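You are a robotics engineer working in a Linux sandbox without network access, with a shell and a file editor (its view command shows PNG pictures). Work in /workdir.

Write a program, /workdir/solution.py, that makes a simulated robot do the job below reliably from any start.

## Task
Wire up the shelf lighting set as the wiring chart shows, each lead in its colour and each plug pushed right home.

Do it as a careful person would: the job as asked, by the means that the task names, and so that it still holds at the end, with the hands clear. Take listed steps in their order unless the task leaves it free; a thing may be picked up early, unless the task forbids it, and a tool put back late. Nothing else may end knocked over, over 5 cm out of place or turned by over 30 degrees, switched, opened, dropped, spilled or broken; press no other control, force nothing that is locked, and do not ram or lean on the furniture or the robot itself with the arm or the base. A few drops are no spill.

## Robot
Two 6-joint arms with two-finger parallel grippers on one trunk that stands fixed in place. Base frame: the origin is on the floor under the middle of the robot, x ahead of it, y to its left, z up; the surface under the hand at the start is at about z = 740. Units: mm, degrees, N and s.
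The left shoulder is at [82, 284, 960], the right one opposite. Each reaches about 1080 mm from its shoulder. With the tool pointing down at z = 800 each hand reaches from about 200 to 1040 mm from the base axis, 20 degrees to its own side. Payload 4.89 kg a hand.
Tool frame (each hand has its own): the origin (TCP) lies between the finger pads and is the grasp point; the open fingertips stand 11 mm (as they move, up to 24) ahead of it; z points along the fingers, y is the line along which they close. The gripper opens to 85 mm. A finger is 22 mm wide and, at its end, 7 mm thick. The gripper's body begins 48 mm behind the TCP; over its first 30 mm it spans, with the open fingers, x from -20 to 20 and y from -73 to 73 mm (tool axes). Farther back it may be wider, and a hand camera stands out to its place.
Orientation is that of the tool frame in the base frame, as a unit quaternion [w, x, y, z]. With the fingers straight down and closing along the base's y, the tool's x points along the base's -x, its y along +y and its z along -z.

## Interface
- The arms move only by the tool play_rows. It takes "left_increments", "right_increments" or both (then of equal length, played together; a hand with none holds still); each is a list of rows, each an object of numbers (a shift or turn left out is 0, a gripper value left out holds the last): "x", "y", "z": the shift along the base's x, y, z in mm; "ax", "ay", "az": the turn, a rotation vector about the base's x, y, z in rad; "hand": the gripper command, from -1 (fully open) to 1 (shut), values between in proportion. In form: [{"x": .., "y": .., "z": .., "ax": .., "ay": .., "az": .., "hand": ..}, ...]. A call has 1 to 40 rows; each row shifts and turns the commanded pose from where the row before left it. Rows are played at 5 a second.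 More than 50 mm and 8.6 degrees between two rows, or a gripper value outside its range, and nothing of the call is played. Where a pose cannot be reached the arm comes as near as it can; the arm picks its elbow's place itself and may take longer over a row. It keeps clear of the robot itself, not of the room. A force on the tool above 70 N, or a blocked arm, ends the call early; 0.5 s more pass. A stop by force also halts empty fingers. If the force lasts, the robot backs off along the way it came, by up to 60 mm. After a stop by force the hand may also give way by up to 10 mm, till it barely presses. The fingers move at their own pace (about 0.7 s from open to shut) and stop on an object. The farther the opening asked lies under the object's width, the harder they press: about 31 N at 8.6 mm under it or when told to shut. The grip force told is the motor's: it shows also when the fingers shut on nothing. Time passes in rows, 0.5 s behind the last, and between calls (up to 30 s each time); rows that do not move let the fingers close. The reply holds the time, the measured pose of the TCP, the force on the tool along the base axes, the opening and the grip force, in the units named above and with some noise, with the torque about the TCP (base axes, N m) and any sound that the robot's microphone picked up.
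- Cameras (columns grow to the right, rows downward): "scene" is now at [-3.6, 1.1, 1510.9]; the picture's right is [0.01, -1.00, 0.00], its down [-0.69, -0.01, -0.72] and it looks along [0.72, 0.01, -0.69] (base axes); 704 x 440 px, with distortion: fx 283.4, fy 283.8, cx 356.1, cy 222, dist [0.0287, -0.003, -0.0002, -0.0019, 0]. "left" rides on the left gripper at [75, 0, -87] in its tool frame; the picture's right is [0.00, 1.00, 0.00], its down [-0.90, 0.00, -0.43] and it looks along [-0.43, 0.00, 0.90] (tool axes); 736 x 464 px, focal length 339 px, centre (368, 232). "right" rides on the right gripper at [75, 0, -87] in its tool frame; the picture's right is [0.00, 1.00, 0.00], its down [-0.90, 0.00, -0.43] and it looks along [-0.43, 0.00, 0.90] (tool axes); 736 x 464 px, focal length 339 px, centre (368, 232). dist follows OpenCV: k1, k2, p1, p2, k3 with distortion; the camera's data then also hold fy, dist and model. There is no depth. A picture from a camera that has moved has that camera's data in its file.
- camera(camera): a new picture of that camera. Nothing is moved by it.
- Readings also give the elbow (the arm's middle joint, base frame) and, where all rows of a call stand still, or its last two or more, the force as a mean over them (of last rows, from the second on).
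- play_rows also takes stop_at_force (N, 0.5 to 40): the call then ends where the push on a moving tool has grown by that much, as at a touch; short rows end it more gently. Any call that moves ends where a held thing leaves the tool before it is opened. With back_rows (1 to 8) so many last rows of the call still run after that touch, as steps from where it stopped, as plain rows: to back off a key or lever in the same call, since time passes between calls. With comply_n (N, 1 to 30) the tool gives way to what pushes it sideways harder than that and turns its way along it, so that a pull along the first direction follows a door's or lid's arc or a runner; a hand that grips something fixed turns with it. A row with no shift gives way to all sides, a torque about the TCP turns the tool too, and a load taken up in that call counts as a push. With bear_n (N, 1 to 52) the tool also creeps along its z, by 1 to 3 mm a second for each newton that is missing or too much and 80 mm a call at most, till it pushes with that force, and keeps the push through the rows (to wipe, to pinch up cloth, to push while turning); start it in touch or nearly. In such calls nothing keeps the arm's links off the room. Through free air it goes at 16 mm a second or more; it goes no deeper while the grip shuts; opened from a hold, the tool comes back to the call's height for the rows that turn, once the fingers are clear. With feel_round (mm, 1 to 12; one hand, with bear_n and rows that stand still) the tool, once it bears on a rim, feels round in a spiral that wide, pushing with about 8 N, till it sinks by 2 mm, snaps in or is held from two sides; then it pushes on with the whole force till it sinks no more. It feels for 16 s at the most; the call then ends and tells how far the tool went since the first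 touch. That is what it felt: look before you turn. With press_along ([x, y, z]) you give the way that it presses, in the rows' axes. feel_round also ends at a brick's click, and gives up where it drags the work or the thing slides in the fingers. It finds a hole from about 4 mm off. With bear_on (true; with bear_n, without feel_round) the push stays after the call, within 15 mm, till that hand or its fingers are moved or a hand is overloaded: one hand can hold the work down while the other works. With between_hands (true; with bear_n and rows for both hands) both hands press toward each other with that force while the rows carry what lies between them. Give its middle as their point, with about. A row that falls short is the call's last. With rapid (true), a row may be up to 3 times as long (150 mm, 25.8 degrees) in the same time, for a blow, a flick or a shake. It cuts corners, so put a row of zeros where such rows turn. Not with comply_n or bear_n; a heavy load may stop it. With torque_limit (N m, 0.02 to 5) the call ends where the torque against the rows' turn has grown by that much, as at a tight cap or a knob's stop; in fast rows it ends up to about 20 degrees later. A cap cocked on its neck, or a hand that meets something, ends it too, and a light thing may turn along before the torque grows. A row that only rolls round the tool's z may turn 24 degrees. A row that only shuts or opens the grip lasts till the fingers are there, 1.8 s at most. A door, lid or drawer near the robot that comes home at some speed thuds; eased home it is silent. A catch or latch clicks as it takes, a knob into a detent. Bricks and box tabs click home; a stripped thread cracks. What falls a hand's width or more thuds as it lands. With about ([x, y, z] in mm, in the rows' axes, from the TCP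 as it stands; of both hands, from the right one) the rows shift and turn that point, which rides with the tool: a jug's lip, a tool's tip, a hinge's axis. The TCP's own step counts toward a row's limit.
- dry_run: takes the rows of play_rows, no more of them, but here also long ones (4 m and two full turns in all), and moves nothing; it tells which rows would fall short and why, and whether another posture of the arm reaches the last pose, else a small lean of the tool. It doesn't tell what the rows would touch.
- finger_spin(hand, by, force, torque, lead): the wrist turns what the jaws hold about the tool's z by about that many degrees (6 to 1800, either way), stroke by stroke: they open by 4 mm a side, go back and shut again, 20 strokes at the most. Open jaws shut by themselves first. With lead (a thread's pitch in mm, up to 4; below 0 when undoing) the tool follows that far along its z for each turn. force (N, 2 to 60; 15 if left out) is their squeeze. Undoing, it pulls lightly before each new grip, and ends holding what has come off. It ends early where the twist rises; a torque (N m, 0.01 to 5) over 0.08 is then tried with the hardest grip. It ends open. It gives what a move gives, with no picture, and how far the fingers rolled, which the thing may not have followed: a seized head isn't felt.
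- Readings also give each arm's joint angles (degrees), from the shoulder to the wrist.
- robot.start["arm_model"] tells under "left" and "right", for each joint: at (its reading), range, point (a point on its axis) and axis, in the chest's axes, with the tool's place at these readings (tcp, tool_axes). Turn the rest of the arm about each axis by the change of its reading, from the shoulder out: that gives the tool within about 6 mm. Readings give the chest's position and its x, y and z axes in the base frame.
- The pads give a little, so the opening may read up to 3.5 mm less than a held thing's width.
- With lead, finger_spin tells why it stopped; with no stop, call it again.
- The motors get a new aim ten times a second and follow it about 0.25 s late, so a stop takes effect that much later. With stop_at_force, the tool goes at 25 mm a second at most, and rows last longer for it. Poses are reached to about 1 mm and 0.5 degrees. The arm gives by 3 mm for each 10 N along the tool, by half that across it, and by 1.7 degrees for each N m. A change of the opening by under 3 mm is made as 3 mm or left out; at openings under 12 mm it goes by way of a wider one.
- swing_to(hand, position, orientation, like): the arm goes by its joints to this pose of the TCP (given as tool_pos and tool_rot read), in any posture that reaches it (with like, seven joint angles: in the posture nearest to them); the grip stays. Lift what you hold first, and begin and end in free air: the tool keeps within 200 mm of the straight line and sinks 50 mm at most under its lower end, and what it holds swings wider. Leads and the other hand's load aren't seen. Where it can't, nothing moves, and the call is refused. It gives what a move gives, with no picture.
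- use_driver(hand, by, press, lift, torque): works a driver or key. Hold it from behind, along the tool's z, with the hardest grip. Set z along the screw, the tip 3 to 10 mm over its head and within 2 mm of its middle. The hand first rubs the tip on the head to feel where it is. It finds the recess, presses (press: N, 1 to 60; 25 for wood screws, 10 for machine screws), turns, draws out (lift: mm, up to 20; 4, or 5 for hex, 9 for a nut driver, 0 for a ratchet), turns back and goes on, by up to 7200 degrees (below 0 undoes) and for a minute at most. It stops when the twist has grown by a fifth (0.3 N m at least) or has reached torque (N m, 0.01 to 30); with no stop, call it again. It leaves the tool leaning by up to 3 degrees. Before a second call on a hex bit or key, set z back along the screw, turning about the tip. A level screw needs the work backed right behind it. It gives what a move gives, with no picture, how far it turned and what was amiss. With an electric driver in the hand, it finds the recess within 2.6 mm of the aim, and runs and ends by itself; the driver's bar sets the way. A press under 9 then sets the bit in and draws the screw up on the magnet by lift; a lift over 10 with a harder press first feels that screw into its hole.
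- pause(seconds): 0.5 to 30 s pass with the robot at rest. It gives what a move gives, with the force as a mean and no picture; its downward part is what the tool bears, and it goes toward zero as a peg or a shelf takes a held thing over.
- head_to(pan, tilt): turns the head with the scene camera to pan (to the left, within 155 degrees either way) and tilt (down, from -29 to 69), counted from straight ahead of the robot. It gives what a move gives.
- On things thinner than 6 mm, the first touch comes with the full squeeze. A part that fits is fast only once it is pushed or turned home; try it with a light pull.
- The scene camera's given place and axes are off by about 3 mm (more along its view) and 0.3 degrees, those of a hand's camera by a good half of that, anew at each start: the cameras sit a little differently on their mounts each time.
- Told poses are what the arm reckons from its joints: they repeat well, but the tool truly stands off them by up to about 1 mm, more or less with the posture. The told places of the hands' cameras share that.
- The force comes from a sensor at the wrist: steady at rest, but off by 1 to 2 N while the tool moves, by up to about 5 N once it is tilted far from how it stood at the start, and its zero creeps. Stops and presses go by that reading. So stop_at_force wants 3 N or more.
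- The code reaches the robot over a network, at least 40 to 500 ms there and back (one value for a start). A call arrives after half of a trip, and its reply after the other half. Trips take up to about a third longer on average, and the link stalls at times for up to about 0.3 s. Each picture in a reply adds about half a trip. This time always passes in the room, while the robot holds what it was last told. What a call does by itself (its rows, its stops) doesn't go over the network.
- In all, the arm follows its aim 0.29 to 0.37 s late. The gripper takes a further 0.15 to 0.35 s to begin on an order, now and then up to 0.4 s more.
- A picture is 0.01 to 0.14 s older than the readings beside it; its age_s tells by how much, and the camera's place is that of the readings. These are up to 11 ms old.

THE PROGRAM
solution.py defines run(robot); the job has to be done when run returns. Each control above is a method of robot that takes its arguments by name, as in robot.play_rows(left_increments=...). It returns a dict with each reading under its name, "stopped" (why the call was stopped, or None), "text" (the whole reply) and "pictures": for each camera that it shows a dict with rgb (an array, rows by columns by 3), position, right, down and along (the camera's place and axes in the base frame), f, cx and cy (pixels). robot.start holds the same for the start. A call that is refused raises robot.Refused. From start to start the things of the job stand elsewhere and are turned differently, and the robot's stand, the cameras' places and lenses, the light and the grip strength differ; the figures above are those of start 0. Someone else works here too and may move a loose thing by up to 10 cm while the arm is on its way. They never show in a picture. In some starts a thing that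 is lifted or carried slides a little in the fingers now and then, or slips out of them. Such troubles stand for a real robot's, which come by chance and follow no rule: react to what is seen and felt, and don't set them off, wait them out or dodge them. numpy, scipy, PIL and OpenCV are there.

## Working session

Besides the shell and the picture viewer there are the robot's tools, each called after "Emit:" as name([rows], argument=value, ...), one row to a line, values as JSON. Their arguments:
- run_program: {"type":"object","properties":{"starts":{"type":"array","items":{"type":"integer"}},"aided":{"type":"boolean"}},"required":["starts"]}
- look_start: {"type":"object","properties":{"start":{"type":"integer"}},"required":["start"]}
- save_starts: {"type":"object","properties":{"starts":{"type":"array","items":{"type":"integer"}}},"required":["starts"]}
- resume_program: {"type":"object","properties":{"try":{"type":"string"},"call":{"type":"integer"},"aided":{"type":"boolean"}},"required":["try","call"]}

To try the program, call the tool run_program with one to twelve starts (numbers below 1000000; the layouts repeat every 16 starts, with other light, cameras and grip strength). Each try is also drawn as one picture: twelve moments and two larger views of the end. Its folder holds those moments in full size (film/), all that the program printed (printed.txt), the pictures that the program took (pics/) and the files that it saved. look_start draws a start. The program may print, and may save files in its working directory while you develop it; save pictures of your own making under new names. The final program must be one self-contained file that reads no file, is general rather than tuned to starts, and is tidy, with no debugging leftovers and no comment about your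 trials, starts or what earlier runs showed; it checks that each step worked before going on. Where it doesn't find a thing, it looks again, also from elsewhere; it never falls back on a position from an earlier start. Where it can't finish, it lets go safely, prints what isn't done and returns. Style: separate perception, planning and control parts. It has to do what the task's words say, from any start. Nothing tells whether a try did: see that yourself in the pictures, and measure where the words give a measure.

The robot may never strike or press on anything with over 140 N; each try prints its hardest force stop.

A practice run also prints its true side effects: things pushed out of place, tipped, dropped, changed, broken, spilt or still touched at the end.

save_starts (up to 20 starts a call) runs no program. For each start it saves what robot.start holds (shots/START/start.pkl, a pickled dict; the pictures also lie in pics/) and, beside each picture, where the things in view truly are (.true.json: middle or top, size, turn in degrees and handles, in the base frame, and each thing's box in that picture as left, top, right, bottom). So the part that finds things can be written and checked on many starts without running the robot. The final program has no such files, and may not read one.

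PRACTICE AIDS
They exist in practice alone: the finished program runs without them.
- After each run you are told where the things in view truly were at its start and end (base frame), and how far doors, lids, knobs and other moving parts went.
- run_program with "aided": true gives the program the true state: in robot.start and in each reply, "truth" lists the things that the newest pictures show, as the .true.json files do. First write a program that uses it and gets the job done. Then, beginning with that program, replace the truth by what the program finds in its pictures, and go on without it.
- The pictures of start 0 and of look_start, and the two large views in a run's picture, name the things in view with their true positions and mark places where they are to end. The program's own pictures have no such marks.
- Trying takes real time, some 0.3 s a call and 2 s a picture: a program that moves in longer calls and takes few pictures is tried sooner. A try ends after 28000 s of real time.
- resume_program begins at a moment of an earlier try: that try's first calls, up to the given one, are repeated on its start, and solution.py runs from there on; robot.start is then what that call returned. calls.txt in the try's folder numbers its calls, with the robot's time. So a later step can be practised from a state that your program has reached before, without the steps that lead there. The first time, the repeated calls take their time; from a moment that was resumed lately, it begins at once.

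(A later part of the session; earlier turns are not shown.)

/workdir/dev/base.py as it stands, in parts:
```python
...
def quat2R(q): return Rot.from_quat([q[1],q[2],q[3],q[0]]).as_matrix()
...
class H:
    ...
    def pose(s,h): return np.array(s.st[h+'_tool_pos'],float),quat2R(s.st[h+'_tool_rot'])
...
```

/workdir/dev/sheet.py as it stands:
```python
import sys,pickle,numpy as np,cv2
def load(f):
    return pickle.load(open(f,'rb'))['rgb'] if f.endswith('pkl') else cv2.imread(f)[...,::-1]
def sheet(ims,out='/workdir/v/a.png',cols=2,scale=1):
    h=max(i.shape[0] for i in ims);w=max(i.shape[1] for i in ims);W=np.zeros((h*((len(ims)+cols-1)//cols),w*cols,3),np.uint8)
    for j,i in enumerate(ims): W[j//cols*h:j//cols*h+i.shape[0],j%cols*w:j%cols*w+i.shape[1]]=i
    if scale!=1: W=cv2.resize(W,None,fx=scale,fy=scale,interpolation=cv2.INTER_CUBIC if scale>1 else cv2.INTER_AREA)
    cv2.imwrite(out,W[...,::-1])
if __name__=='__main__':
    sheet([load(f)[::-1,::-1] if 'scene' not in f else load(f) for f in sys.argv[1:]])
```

View /workdir/v/a.png

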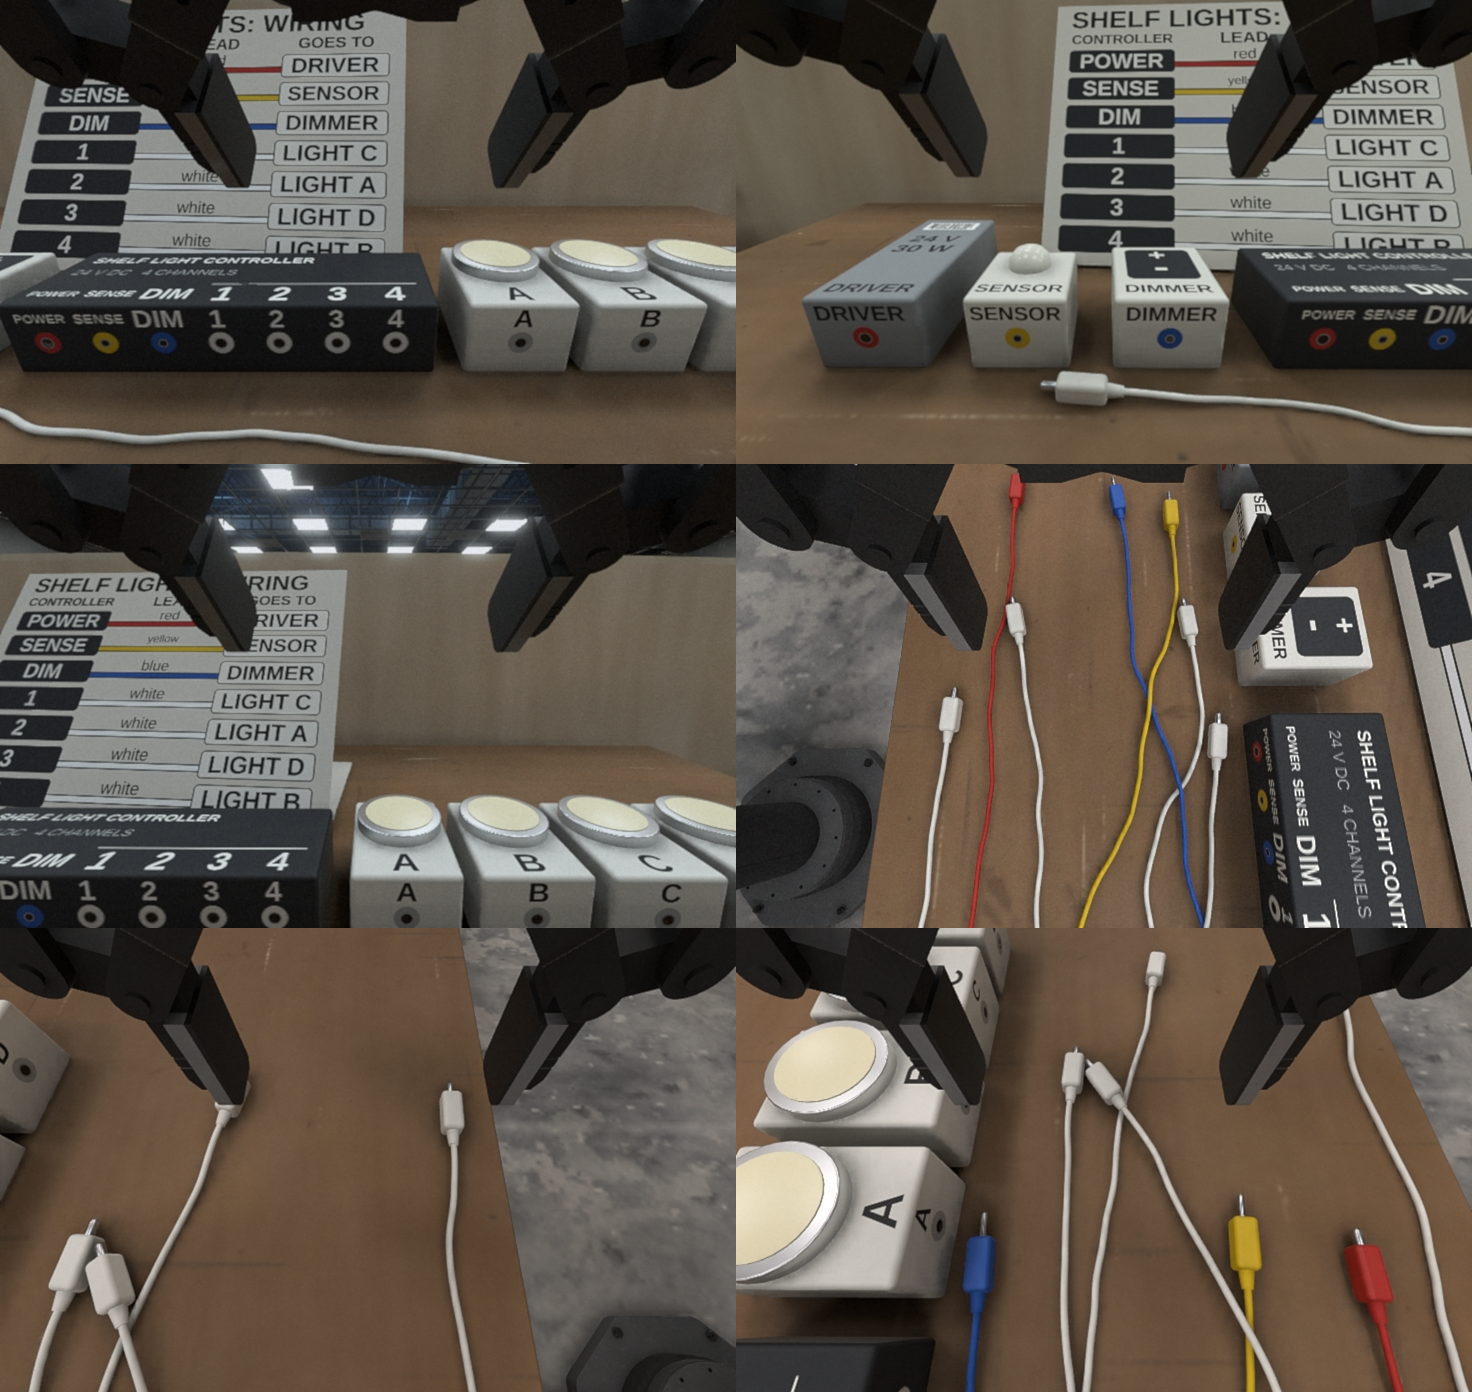

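```bash
mkdir -p /workdir/dev/src && cd /workdir/dev && cat > src/00_head.py <<'EOF'
"""Wires up the shelf lighting set as its wiring chart shows.

Parts: geometry, perception (pictures -> sockets, chart, plugs, leads), planning (what to do
next, with which hand and grip), control (guarded motions and skills) and the job itself.
Lengths are in mm and angles in degrees, in the base frame, unless a name says otherwise.
"""
import itertools
import math
from dataclasses import dataclass, field

import cv2
import numpy as np
from scipy import ndimage
from scipy.optimize import least_squares, linear_sum_assignment
from scipy.spatial.transform import Rotation

cv2.setNumThreads(1)

HANDS = ("left", "right")
COLOURS = ("red", "yellow", "blue", "white")
LETTERS = "ABCD"
UP = np.array([0.0, 0.0, 1.0])

# The robot
BENCH_Z = 740.0
CAMERA_MOUNT = np.array([75.0, 0.0, -87.0])
FULL_OPENING = 85.0
PAD_HALF_WIDTH = 11.0
PAD_THICKNESS = 7.0
TIP_OPEN = 11.0                 # fingertips ahead of the TCP, jaws wide open
TIP_SHUT = 24.0                 # the same with the jaws nearly shut

# The lighting set
BODY_LENGTH = 27.0
BODY_WIDTH = 13.0
BOOT_LENGTH = 10.0
PIN_LENGTH = {"red": 9.0, "yellow": 14.0, "blue": 14.0, "white": 9.0}
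PIN_RADIUS = {"red": 2.75, "yellow": 1.75, "blue": 1.75, "white": 2.75}
CORD_LENGTH = 480.0
CORD_RADIUS = 2.0
RING_RADIUS = 7.5
SOCKET_HEIGHT = 22.0
BOX_HEIGHT = 62.0
EOF
cat > src/10_geometry.py <<'EOF'


# ======================================================================================
# Geometry
# ======================================================================================

def direction(heading):
    """Level unit vector at this angle from the base's x."""
    angle = math.radians(heading)
    return np.array([math.cos(angle), math.sin(angle), 0.0])


def heading_of(vector):
    return math.degrees(math.atan2(vector[1], vector[0]))


def wrap(angle):
    return (angle + 180.0) % 360.0 - 180.0


def frame(heading, pitch=0.0, roll=0.0):
    """Axes (forward, left, up) of something turned to a heading, nose raised by pitch."""
    return Rotation.from_euler("ZYX", [heading, -pitch, roll], degrees=True).as_matrix()


def tool_axes(heading, tilt):
    """Tool pointing down and leaning forward by tilt, camera behind, jaws closing sideways."""
    return frame(heading, tilt) @ np.diag([-1.0, 1.0, -1.0])


def grid(xs, ys):
    return np.stack(np.meshgrid(xs, ys, indexing="ij"), -1)


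def sample(image, uv, outside=0):
    """Bilinear samples of an image at (column, row) positions of any shape."""
    flat = np.asarray(uv, np.float32).reshape(-1, 2)
    count = len(flat)
    padded = np.zeros((-(-count // 1024) * 1024, 2), np.float32)
    padded[:count] = flat
    values = cv2.remap(image, padded.reshape(-1, 1024, 2), None, cv2.INTER_LINEAR,
                       borderValue=(outside,) * 4)
    return values.reshape(len(padded), -1)[:count].reshape(np.shape(uv)[:-1] + image.shape[2:])


@dataclass
class Pose:
    """A TCP position with the tool's heading and forward tilt."""
    point: np.ndarray
    heading: float
    tilt: float

    @property
    def axes(self):
        return tool_axes(self.heading, self.tilt)

    def shifted(self, shift):
        return Pose(self.point + shift, self.heading, self.tilt)

    def at_height(self, z):
        return Pose(np.array([self.point[0], self.point[1], z]), self.heading, self.tilt)

    @staticmethod
    def for_camera(place, heading, tilt):
        return Pose(np.asarray(place, float) - tool_axes(heading, tilt) @ CAMERA_MOUNT, heading, tilt)


class View:
    """A hand camera's picture with its pinhole model and the tool pose it was taken from."""

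    def __init__(self, picture, tool_point, tool_rotation, opening):
        self.rgb = np.ascontiguousarray(picture["rgb"])
        self.focal = float(picture["f"])
        self.centre = np.array([picture["cx"], picture["cy"]], float) - 0.5
        if picture.get("dist") is not None:
            lens = np.array([[self.focal, 0, self.centre[0]],
                             [0, picture.get("fy", self.focal), self.centre[1]], [0, 0, 1]])
            square = lens.copy()
            square[1, 1] = self.focal
            self.rgb = cv2.undistort(self.rgb, lens, np.array(picture["dist"], float), None, square)
        self.axes = np.array([picture["right"], picture["down"], picture["along"]], float).T
        self.told_place = np.array(picture["position"], float)
        self.place = self.told_place
        self.tool_point, self.tool_rotation, self.opening = tool_point, tool_rotation, opening

    def correct(self, mount_error):
        self.place = self.told_place + self.tool_rotation @ mount_error

    def depth(self, points):
        return (points - self.place) @ self.axes[:, 2]

    def project(self, points):
        local = (points - self.place) @ self.axes
        return self.centre + self.focal * local[..., :2] / np.maximum(local[..., 2:], 1.0)

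    def rays(self, uv):
        flat = (np.asarray(uv, float) - self.centre) / self.focal
        return flat @ self.axes[:, :2].T + self.axes[:, 2]

    def on_plane(self, uv, point, normal):
        rays = self.rays(uv)
        return self.place + rays * (((point - self.place) @ normal) / (rays @ normal))[..., None]

    def from_tool(self, points):
        return self.tool_point + points @ self.tool_rotation.T

    def to_tool(self, points):
        return (points - self.tool_point) @ self.tool_rotation

    def gripper_mask(self):
        """True where the hand's own fingers and links fill the picture."""
        mask = np.zeros(self.rgb.shape[:2], np.uint8)
        half = self.opening / 2
        tip = TIP_OPEN + (TIP_SHUT - TIP_OPEN) * math.sqrt(max(0.0, 1 - (half / 42.5) ** 2))
        for side in (-1, 1):
            parts = ([(x, y, z) for x in (-12, 12) for y in (half - 1, half + 15)
                      for z in (tip + 1.5, tip - 40)],
                     [(x, y, z) for x in (-20, 20) for y, z in
                      ((half - 1, tip - 38), (half + 32, tip - 30), (75, -55), (10, -55))])
            for corners in parts:
                uv = self.project(self.from_tool(np.array(corners, float) * [1, side, 1]))
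                cv2.fillConvexPoly(mask, cv2.convexHull(uv.round().astype(np.int32)), 1)
        mask[-25:] = 1
        return mask > 0


class Kinematics:
    """One arm's chain, for telling beforehand whether poses are in reach."""
    JOINTS = [0, 1, 3, 4, 5, 6]
    LIMIT_MARGIN = 4.0
    LEAST_ELBOW_BEND = 22.0

    def __init__(self, start, hand):
        model = start["arm_model"][hand]
        chest = np.array(start["chest axes"], float).T
        origin = np.array(start["chest position"], float)
        self.rest = np.radians(np.array(model["at"], float)[self.JOINTS])
        limits = np.array(model["range"], float)[self.JOINTS] + [self.LIMIT_MARGIN, -self.LIMIT_MARGIN]
        limits[2, 0] = self.LEAST_ELBOW_BEND
        self.limits = np.radians(limits)
        self.points = np.array(model["point"], float)[self.JOINTS] @ chest.T + origin
        axes = np.array(model["axis"], float)[self.JOINTS] @ chest.T
        self.axes = axes / np.linalg.norm(axes, axis=1, keepdims=True)
        self.tcp = chest @ np.array(model["tcp"], float) + origin
        self.tool = chest @ np.array(model["tool_axes"], float).T

    def forward(self, angles):
        rotation, shift, points, axes = np.eye(3), np.zeros(3), [], []
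        for point, axis, turn in zip(self.points, self.axes, angles - self.rest):
            points.append(rotation @ point + shift)
            axes.append(rotation @ axis)
            step = cv2.Rodrigues(axis * turn)[0]
            shift = shift + rotation @ (point - step @ point)
            rotation = rotation @ step
        return rotation @ self.tcp + shift, rotation @ self.tool, np.array(points), np.array(axes)

    def reaches(self, pose):
        """Whether the arm gets there in its usual posture, well within its joints' ranges."""
        angles, goal = self.rest.copy(), pose.axes
        angles[5] += math.radians(pose.heading) * self.axes[5, 2]
        for _ in range(25):
            tcp, rotation, points, axes = self.forward(angles)
            error = np.r_[pose.point - tcp, 300 * cv2.Rodrigues(goal @ rotation.T)[0].ravel()]
            if np.linalg.norm(error) < 1.0:
                return bool(np.all((angles >= self.limits[:, 0]) & (angles <= self.limits[:, 1])))
            jacobian = np.vstack([np.cross(axes, tcp - points).T, 300 * axes.T])
            step = np.linalg.solve(jacobian.T @ jacobian + 25 * np.eye(6), jacobian.T @ error)
            angles = angles + step * min(1.0, 0.4 / np.abs(step).max())
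            angles[2] = max(angles[2], 0.15)
        return False
EOF
cat > src/20_setup_vision.py <<'EOF'


# ======================================================================================
# Perception: the hand cameras' mounts, the sockets and the chart
# ======================================================================================

def mount_error(views):
    """How far a camera sits off its told place (tool axes), from the outline of the open fingers."""
    view, edges, outward = views[0], [], []
    half = view.opening / 2
    near, outer = PAD_HALF_WIDTH, half + PAD_THICKNESS
    for side in (-1, 1):
        for first, last, count, normal in (
                ((near, half + 2, TIP_OPEN), (near, half + 5, TIP_OPEN), 10, (0, 0, 1)),
                ((6, half, TIP_OPEN), (-6, half, TIP_OPEN), 6, (0, -1, 0)),
                ((-near, half, TIP_OPEN - 8), (-near, half, TIP_OPEN - 30), 10, (0, -1, 0)),
                ((near, outer, TIP_OPEN - 3), (near, outer, TIP_OPEN - 8), 6, (0, 1, 0))):
            edges.append(np.linspace(first, last, count) * [1, side, 1])
            outward.append(np.tile(np.array(normal) * [1, side, 1], (count, 1)))
    edges, outward = view.from_tool(np.vstack(edges)), np.vstack(outward) @ view.tool_rotation.T
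    brightness = np.mean([np.sqrt(v.rgb.max(-1).astype(np.float32)) for v in views], axis=0)
    brightness = cv2.GaussianBlur(brightness, (0, 0), 0.7)
    best = np.zeros(3)
    for step, count in ((0.5, 10), (0.1, 5)):
        steps = np.arange(-count, count + 1) * step
        errors = best + np.stack(np.meshgrid(steps, steps, steps), -1).reshape(-1, 3)
        moved = edges - (errors @ view.tool_rotation.T + view.told_place - view.place)[:, None]
        contrast = (sample(brightness, view.project(moved + 0.45 * outward))
                    - sample(brightness, view.project(moved - 0.45 * outward)))
        best = errors[(contrast.mean(1) - 0.004 * (errors ** 2).sum(1)).argmax()]
    return best


@dataclass(eq=False)
class Socket:
    point: np.ndarray
    colour: str
    on_controller: bool
    glyph: np.ndarray = None        # the letter printed over it, if any
    name: str = ""


@dataclass
class Row:
    """The boxes' front faces: a point on them and the way that plugs go in."""
    middle: np.ndarray
    heading: float
    sockets: list

    @property
    def inward(self):
        return direction(self.heading)

    @property
    def leftward(self):
        return direction(self.heading + 90)

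    def gap(self, points):
        """How far points lie in front of the faces."""
        return (self.middle - points) @ self.inward


def face_picture(view, point, leftward, half_width, below, above, step):
    """The upright plane through a point, seen square on; also each pixel's place."""
    offsets = grid(np.arange(above, -below - 1e-6, -step), np.arange(half_width, -half_width - 1e-6, -step))
    places = point + offsets[..., :1] * UP + offsets[..., 1:] * leftward
    return sample(view.rgb, view.project(places)).astype(np.float32), places


def ring_response(picture, step):
    """How well each pixel of a square-on picture does as the middle of a socket's ring and hole."""
    logs = cv2.GaussianBlur(np.log(picture + 12), (0, 0), 0.6 / step)
    gx, gy = cv2.Sobel(logs, -1, 1, 0) / (8 * step), cv2.Sobel(logs, -1, 0, 1) / (8 * step)
    energy = (gx ** 2 + gy ** 2).mean(-1) + 0.025 ** 2
    cos2, sin2 = (gx ** 2 - gy ** 2).mean(-1) / energy, (2 * gx * gy).mean(-1) / energy
    reach = math.ceil(10 / step)
    dy, dx = np.mgrid[-reach:reach + 1, -reach:reach + 1] * step
    radius, angle = np.hypot(dx, dy), np.arctan2(dy, dx)

    def band(image, middle, width, factor=1.0):
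        weight = np.exp(-0.5 * ((radius - middle) / width) ** 2)
        return cv2.filter2D(image, -1, (weight * factor / weight.sum()).astype(np.float32))

    def roundness(middle, width):
        return band(cos2, middle, width, np.cos(2 * angle)) + band(sin2, middle, width, np.sin(2 * angle))

    return np.sqrt(np.maximum(roundness(RING_RADIUS, 0.6), 0) * np.maximum(roundness(3.0, 0.7), 0))


def peak_offset(values):
    """Where between three samples their parabola peaks."""
    bend = values[0] - 2 * values[1] + values[2]
    return 0.0 if bend >= 0 else float(np.clip(0.5 * (values[0] - values[2]) / bend, -0.5, 0.5))


def ring_peaks(picture, places, step, least):
    """(response, place) of the rings in a square-on picture."""
    response = ring_response(picture, step)
    peaks = (response == ndimage.maximum_filter(response, round(16 / step))) & (response > least)
    found = []
    for i, j in np.argwhere(peaks[1:-1, 1:-1]) + 1:
        place = (places[i, j] + peak_offset(response[i - 1:i + 2, j]) * (places[i + 1, j] - places[i, j])
                 + peak_offset(response[i, j - 1:j + 2]) * (places[i, j + 1] - places[i, j]))
        found.append((float(response[i, j]), place))
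    return found


def rings_in_view(view, socket_z):
    """Sockets that a picture shows, as (response, place), trying several distances to the faces."""
    leftward, step, best = np.array([0.0, 1.0, 0.0]), 0.6, []
    for distance in (110, 135, 160, 185, 215, 250):
        point = np.array([view.place[0] + distance, view.place[1], socket_z])
        picture, places = face_picture(view, point, leftward, 1.15 * distance, 24, 24, step)
        rings = ring_peaks(picture, places, step, 0.33)
        if sum(r for r, _ in rings) > sum(r for r, _ in best):
            best = rings
    return [(r, view.on_plane(view.project(p), socket_z * UP, UP)) for r, p in best]


def socket_from(view, point, leftward):
    """Reads a socket's colour, the shade of its box and the letter over it."""
    step = 0.4
    picture, places = face_picture(view, point, leftward, 14, 12, 26, step)
    radius = np.linalg.norm(places - point, axis=-1)
    ring = np.median(picture[(radius > 4.8) & (radius < 6.5)], axis=0) + 4
    face = np.median(picture[(radius > 9) & (radius < 12) & (places[..., 2] < point[2] + 5)], axis=0) + 4
    red, blue = math.log(ring[0] / ring[1]), math.log(ring[2] / ring[1])
    colour = "red" if red > 0.5 else "yellow" if blue < -0.65 else "blue" if blue - red > 0.5 else "white"
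    grey = picture.mean(-1)[:round(18 / step)]
    letters = glyphs(1 - grey / np.maximum(np.percentile(grey, 85, axis=1, keepdims=True), 1), 8 / step, 17 / step)
    glyph = min(letters, key=lambda g: abs(g[0][0] - grey.shape[1] / 2))[1] if letters else None
    return Socket(point, colour, bool(face.mean() < 55 and face.max() < 0.75 * ring.max()), glyph)


def find_row(views, bench_z):
    """All sockets that the pictures show, from left to right, or None."""
    socket_z = bench_z + SOCKET_HEIGHT
    seen = [(response, place, view) for view in views for response, place in rings_in_view(view, socket_z)]
    if len(seen) < 4:
        return None
    places = np.array([place for _, place, _ in seen])
    lines = [np.polyfit([a[1], b[1]], [a[0], b[0]], 1) for a, b in itertools.combinations(places, 2)
             if abs(a[1] - b[1]) > 100]
    if not lines:
        return None
    inside = max((np.abs(np.polyval(line, places[:, 1]) - places[:, 0]) < 5 for line in lines), key=np.sum)
    line = np.polyfit(places[inside, 1], places[inside, 0], 1)
    row = Row(places[inside].mean(0), -math.degrees(math.atan(line[0])), [])
    seen = [(view.on_plane(view.project(place), row.middle, row.inward), view)
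            for (_, place, view), keep in zip(seen, inside) if keep]
    for place, view in sorted(seen, key=lambda s: abs(s[0][1] - s[1].place[1])):
        if all(np.linalg.norm(place - socket.point) > 15 for socket in row.sockets):
            socket = socket_from(view, place, row.leftward)
            socket.point = np.array([place[0], place[1], socket_z])
            row.sockets.append(socket)
    row.sockets.sort(key=lambda socket: -socket.point[1])
    row.middle = (row.sockets[0].point + row.sockets[-1].point) / 2
    return row


def socket_in_view(view, expected, row):
    """Where a picture shows the socket on its face, near the expected place, or None."""
    step = 0.35
    picture, places = face_picture(view, expected, row.leftward, 18, 18, 18, step)
    rings = [r for r in ring_peaks(picture, places, step, 0.3) if np.linalg.norm(r[1] - expected) < 6]
    return max(rings, key=lambda ring: ring[0])[1] if rings else None


GLYPH_SIZE = 24


def normal_glyph(ink):
    glyph = cv2.GaussianBlur(cv2.resize(ink, (GLYPH_SIZE, GLYPH_SIZE), interpolation=cv2.INTER_AREA), (0, 0), 1.3)
    glyph = glyph - glyph.mean()
    return glyph / (np.linalg.norm(glyph) + 1e-9)


def glyphs(ink, lowest, highest):
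    """(middle, normalised picture) of each blot of ink that is as high as a letter."""
    _, labels, boxes, middles = cv2.connectedComponentsWithStats((ink > 0.55 * np.percentile(ink, 98)).astype(np.uint8))
    return [(middles[k], normal_glyph((ink * (labels == k))[y:y + h, x:x + w].astype(np.float32)))
            for k, (x, y, w, h, _) in enumerate(boxes) if k and lowest <= h <= highest and 0.5 * h <= w <= 1.4 * h]


def drawn_letters():
    """Plain sans-serif A, B, C and D."""
    def arc(x, y, rx, ry, first, last):
        angles = np.radians(np.linspace(first, last, 20))
        return list(zip(x + rx * np.cos(angles), y + ry * np.sin(angles)))

    strokes = {"A": [[(8, 96), (50, 4), (92, 96)], [(24, 68), (76, 68)]],
               "B": [[(10, 7)] + arc(58, 28, 26, 21, -90, 90) + [(10, 49)],
                     [(10, 7), (10, 93)] + arc(60, 71, 30, 22, 90, -90)],
               "C": [arc(52, 50, 43, 43, 35, 325)],
               "D": [[(10, 7), (10, 93)] + arc(42, 50, 48, 43, 90, -90) + [(10, 7)]]}
    letters = []
    for letter in LETTERS:
        canvas = np.zeros((100, 100), np.uint8)
        cv2.polylines(canvas, [np.array(s).round().astype(np.int32) for s in strokes[letter]], False, 1, 15)
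        letters.append(normal_glyph(canvas.astype(np.float32)))
    return letters


def read_letters(found):
    """The order of A to D that fits these glyphs best, or None where they don't fit."""
    if len(found) != len(LETTERS) or any(glyph is None for glyph in found):
        return None
    fit = np.array([[float((glyph * letter).sum()) for letter in drawn_letters()] for glyph in found])
    rows, columns = linear_sum_assignment(-fit)
    if fit[rows, columns].min() < 0.55 or (fit.argmax(1) != columns).sum() > 1:
        return None
    return [LETTERS[k] for k in columns]


def chart_bars(view):
    """The coloured lines of the chart from top to bottom: (colour, left end, right end), in an
    upright copy of the picture, which is returned too."""
    picture = np.ascontiguousarray(view.rgb[::-1, ::-1])
    logs = np.log(cv2.GaussianBlur(picture.astype(np.float32), (0, 0), 0.8) + 8)
    paper = cv2.morphologyEx(logs, cv2.MORPH_CLOSE, np.ones((21, 1), np.uint8))
    tint = logs - paper
    red, blue = tint[..., 0] - tint[..., 1], tint[..., 2] - tint[..., 1]
    masks = {"red": (red > 0.45) & (blue > -0.3), "yellow": (blue < -0.4) & (red < 0.45), "blue": blue - red > 0.45}
    options = []
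    for colour, mask in masks.items():
        mask = cv2.morphologyEx(mask.astype(np.uint8), cv2.MORPH_CLOSE, np.ones((3, 5), np.uint8))
        _, labels, boxes, _ = cv2.connectedComponentsWithStats(mask)
        bars = []
        for k, (x, _, w, _, area) in enumerate(boxes):
            if k and w > 60 and area < 0.1 * w * w:
                rows, columns = np.nonzero(labels == k)
                line = np.polyfit(columns, rows, 1)
                bars.append((colour, np.array([x, np.polyval(line, x)]), np.array([x + w, np.polyval(line, x + w)])))
        options.append(bars)
    for bars in itertools.product(*options):
        bars = sorted(bars, key=lambda bar: bar[2][1])
        length = np.linalg.norm(bars[1][2] - bars[1][1])
        steps = np.diff([np.r_[bar[1], bar[2]] for bar in bars], axis=0)
        if np.abs(steps[1] - steps[0]).max() < 0.05 * length and 0.1 * length < steps[0, 3] < 0.35 * length:
            return bars, picture
    return None, picture


def read_chart(view):
    """The lights' letters for channels 1 to 4, or None where the picture doesn't show them well."""
    bars, picture = chart_bars(view)
    if bars is None:
        return None
    grey = picture.astype(np.float32).mean(-1)
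    start, down, across = bars[2][2], bars[2][2] - bars[1][2], bars[2][2] - bars[2][1]
    found = []
    for _ in LETTERS:
        start = start + down
        offsets = grid(np.linspace(-0.6, 0.6, 60), np.linspace(0.04, 0.85, 200))
        cell = sample(grey, start + offsets[..., :1] * down + offsets[..., 1:] * across, 255)
        ink = 1 - cell / cv2.morphologyEx(cell, cv2.MORPH_CLOSE, np.ones((15, 15), np.uint8)).clip(1)
        word = sorted((g for g in glyphs(ink, 15, 32) if abs(g[0][1] - 30) < 15), key=lambda g: g[0][0])
        if len(word) < 3 or word[-1][0][0] < 115:
            return None
        found.append(word[-1][1])
        miss = (word[-1][0][1] - 29.5) / 50
        start, down = start + miss * down, down * (1 + 0.5 * miss)
    return read_letters(found)
EOF
cat > build.sh <<'EOF'
#!/bin/bash
cd /workdir/dev; cat src/*.py > sol.py
EOF
chmod +x build.sh; ./build.sh; cat > data.py <<'EOF'
import glob,pickle,numpy as np,sol,time
from base import quat2R
def mk(p,h=None):
    h=h or p['hand'];s=p['state'];v=sol.View(p,np.array(s[h+'_tool_pos']),quat2R(s[h+'_tool_rot']),s[h+'_grip_width']);v.hand=h;v.truth=s.get('truth');v.target=p.get('target');return v
def load(n):
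    d=pickle.load(open(glob.glob(f'/workdir/runs/00[67]_start{n}/data.pkl')[0],'rb'))
    out={k:[mk(p) for p in v] for k,v in d.items() if k!='start'};out['start']=d['start'];return out
def calib(d):
    e={h:sol.mount_error([v for v in d['sweep'] if v.hand==h]) for h in sol.HANDS}
    for k,vs in d.items():
        if k!='start':
            for v in vs: v.correct(e[v.hand])
    return e
N=[0,1,2,3,4,5,7,8,13,14]
EOF
cat > t1.py <<'EOF'
from data import *
np.set_printoptions(precision=1,suppress=True,linewidth=200)
E=[]
for n in N:
    d=load(n)
    if n==0: print([ (v.to_tool(v.place)).round(1).tolist() for k in('sweep','survey','close0') for v in d[k] if v.hand=='left'])
    e2={h:sol.mount_error([v for v in d['survey'] if v.hand==h]) for h in sol.HANDS}
    t=time.time();e=calib(d);t1=time.time();E+=list(e.values())
    r=sol.find_row(d['sweep'],740)
    print(n,e['left'],e2['left'],e['right'],e2['right'],'%.1f %.1f'%(t1-t,time.time()-t1),r.middle,round(r.heading,2),' '.join('%s%s%d'%(s.colour[0],'c' if s.on_controller else '',s.point[1]-r.middle[1]) for s in r.sockets),sol.read_letters([s.glyph for s in r.sockets if s.colour=='white' and not s.on_controller]),[sol.read_chart(v) and ''.join(sol.read_chart(v)) for v in d['chart']])
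print(np.mean(E,0),np.std(E,0))
EOF
python3 t1.py
```

```text
[[75.2, -0.5, -87.6], [75.4, -0.1, -87.9], [75.4, -0.6, -87.7], [75.2, -0.3, -87.5], [75.6, 0.4, -87.1], [76.1, 0.6, -86.7], [75.6, 0.5, -87.1], [75.1, 0.8, -87.8], [75.5, 0.9, -87.3], [75.4, 0.1, -87.6]]
0 [-1.2 -0.6  0.2] [-1.7 -1.3  0.1] [-2.   1.5  3.3] [-0.7  1.   3.7] 0.2 1.0 [925.   42.7 762. ] -0.12 w419 w390 w364 w336 w315 w297 w274 w257 w236 w219 w179 wc77 wc46 wc18 w-14 wc-58 wc-98 wc-128 w-217 w-245 w-273 w-305 w-333 w-363 w-391 w-419 None [None, None]
1 [-1.8 -0.9  0.5] [-1.9 -1.9  1.3] [ 0.7  1.6 -0.8] [ 1.4  1.1 -0.8] 0.2 1.0 [925.4  -1.3 762. ] -0.3 w407 w389 w349 w332 w302 w283 w259 w235 w216 w193 w164 w104 w76 wc60 wc31 wc-2 wc-30 wc-45 wc-74 wc-114 w-234 w-261 w-294 w-321 w-348 w-381 w-407 None [None, None]
2 [-0.5  0.   0.5] [-0.6 -0.7  0.7] [ 2.8  2.3 -1.6] [ 2.4  3.1 -5. ] 0.2 1.0 [922.7 -58.  762. ] -0.52 w404 w378 w349 w329 w313 w282 w259 w232 w216 w192 w165 w101 w73 wc58 wc33 wc-50 wc-73 wc-88 wc-111 w-132 w-238 w-259 w-301 w-322 w-343 w-384 w-404 None ['CADB', None]
3 [ 0.8 -1.4  0.9] [ 1.7 -0.9  1. ] [ 3.1 -2.4  2.5] [ 2.5 -1.2 -1.2] 0.2 1.1 [927.1  45.5 762. ] -0.34 w420 w388 w361 w330 w314 w296 w272 w252 w217 w176 w161 w113 w85 wc69 wc44 wc14 wc-37 wc-63 wc-102 w-130 w-226 w-250 w-275 w-312 w-336 w-372 w-396 w-420 None [None, None]
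4 [-1.2 -1.8  2.3] [-0.8  0.1 -1. ] [ 1.1 -0.4  1.3] [-0.1 -0.5  0.9] 0.2 1.1 [922.4  41.5 762. ] -0.14 w416 w392 w365 w339 w314 w296 w274 w250 w220 w204 w181 w130 w79 w63 wc47 wc24 wc-41 wc-58 wc-97 wc-122 w-221 w-245 w-271 w-306 w-331 w-366 w-391 w-416 None [None, None]
5 [ 0.   0.6 -2. ] [-1.3  0.9 -1.6] [ 2.   1.4 -3.7] [ 1.8 -0.1 -3. ] 0.2 1.1 [925.4 -60.7 762. ] -0.38 w406 w379 w350 w331 w314 w283 w260 w234 w210 w193 w165 w104 w77 wc60 wc33 wc-2 wc-46 wc-86 wc-113 w-234 w-261 w-294 w-321 w-347 w-380 w-406 None [None, None]
7 [0.1 0.7 2.2] [ 0.6 -0.1  1.2] [0.8 0.8 4. ] [0.6 0.5 3. ] 0.2 1.0 [924.4 -59.1 762. ] -0.1 w405 w378 w349 w330 w314 w283 w260 w233 w209 w193 w165 w118 wc61 wc32 wc-45 wc-85 wc-111 w-233 w-259 w-292 w-320 w-345 w-379 w-405 None [None, None]
8 [-1.1 -0.2  4.1] [-1.   0.6  3.5] [-2.1  1.1 -1.1] [-2.4  1.7 -1.1] 0.2 1.1 [924.5  42.9 762. ] -0.38 w418 w403 w362 w314 w296 w272 w254 w217 w193 w177 w118 w89 w61 wc45 wc16 wc-15 wc-32 wc-59 wc-99 wc-128 w-221 w-247 w-273 w-308 w-333 w-368 w-393 w-418 None [None, None]
13 [-3.1  0.   4.8] [-1.7  0.1  2.4] [ 0.2 -2.1 -1.3] [-0.2 -0.7 -1.7] 0.2 1.1 [924.6 236.4 762. ] -0.43 w405 w378 w330 w314 w283 w260 w222 w193 w166 w104 wc86 wc60 wc34 wc-47 wc-86 wc-111 w-234 w-259 w-295 w-320 w-380 w-405 None ['CADB', None]
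14 [ 0.1 -0.1  1.7] [ 0.7  1.  -1.2] [-1.5 -1.3  1.8] [-2.7 -0.6  1.4] 0.2 1.1 [924.9  42.  762. ] -0.11 w419 w393 w367 w342 w317 w298 w276 w251 w222 w197 w182 w119 w91 wc75 wc48 wc24 wc-31 wc-58 w-82 wc-98 w-122 w-219 w-246 w-273 w-306 w-333 w-365 w-392 w-419 None [None, None]
[-0.1 -0.1  1. ] [1.6 1.3 2.2]
```

```bash
cd /workdir/dev; cat > t2.py <<'EOF'
from data import *
from sheet import *
import cv2
ims=[]
for n,k,j in ((0,'fing',0),(2,'survey',1),(4,'sweep',0)):
    d=load(n);v=d[k][j];vs=[x for x in d[k] if x.hand==v.hand];e=sol.mount_error(vs);v.correct(e);print(e,v.opening)
    m=np.mean([x.rgb for x in vs],0);im=(255*(m/255.)**.5).astype(np.uint8);S=5;x0,y0=170,265
    im=cv2.resize(im[y0:y0+130,x0:x0+95],None,fx=S,fy=S,interpolation=cv2.INTER_CUBIC)
    h=v.opening/2
    for a,b in (((11,h,11),(11,h+7,11)),((11,h,11),(-11,h,11)),((-11,h,11),(-11,h,-26)),((11,h+7,11),(11,h+7,-26)),((11,h,11),(11,h,-26))):
        uv=(v.project(v.from_tool(np.linspace(a,b,14)*[1,-1,1]))-[x0,y0]+.5)*S
        for p in uv: cv2.circle(im,tuple(int(q) for q in p),1,(0,255,0),-1)
    ims.append(im)
sheet(ims,cols=3)
EOF
python3 t2.py
```

```text
Traceback (most recent call last):
  File "/workdir/dev/t2.py", line 6, in <module>
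    d=load(n);v=d[k][j];vs=[x for x in d[k] if x.hand==v.hand];e=sol.mount_error(vs);v.correct(e);print(e,v.opening)
  File "/workdir/dev/sheet.py", line 3, in load
    return pickle.load(open(f,'rb'))['rgb'] if f.endswith('pkl') else cv2.imread(f)[...,::-1]
                                               ^^^^^^^^^^
AttributeError: 'int' object has no attribute 'endswith'
```

View /workdir/v/a.png

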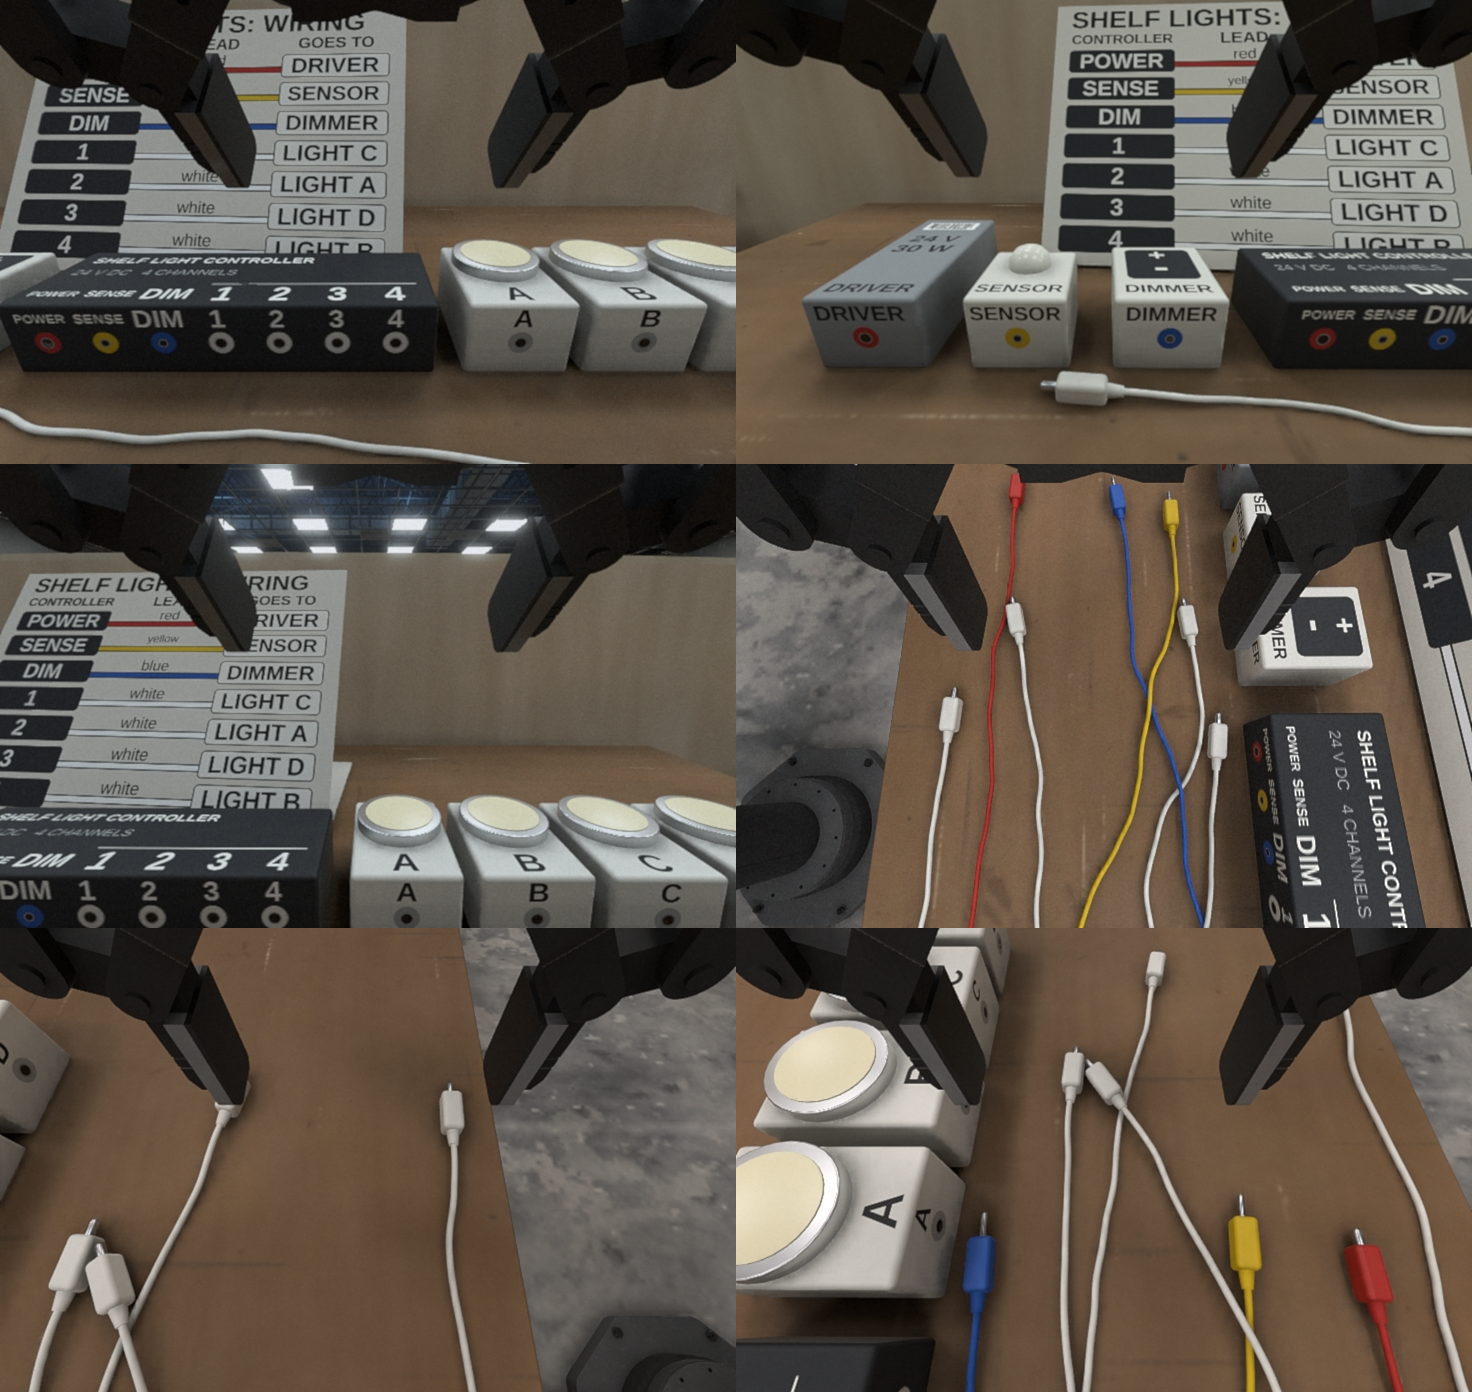

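```bash
cd /workdir/dev; sed -i 's/from sheet import \*/from sheet import sheet/' t2.py; rm ../v/a.png; python3 t2.py
```

```text
[-1.5 -0.3  0.3] 85.0
[ 2.4  3.1 -5. ] 85.3
[-1.2 -1.8  2.3] 85.1
```

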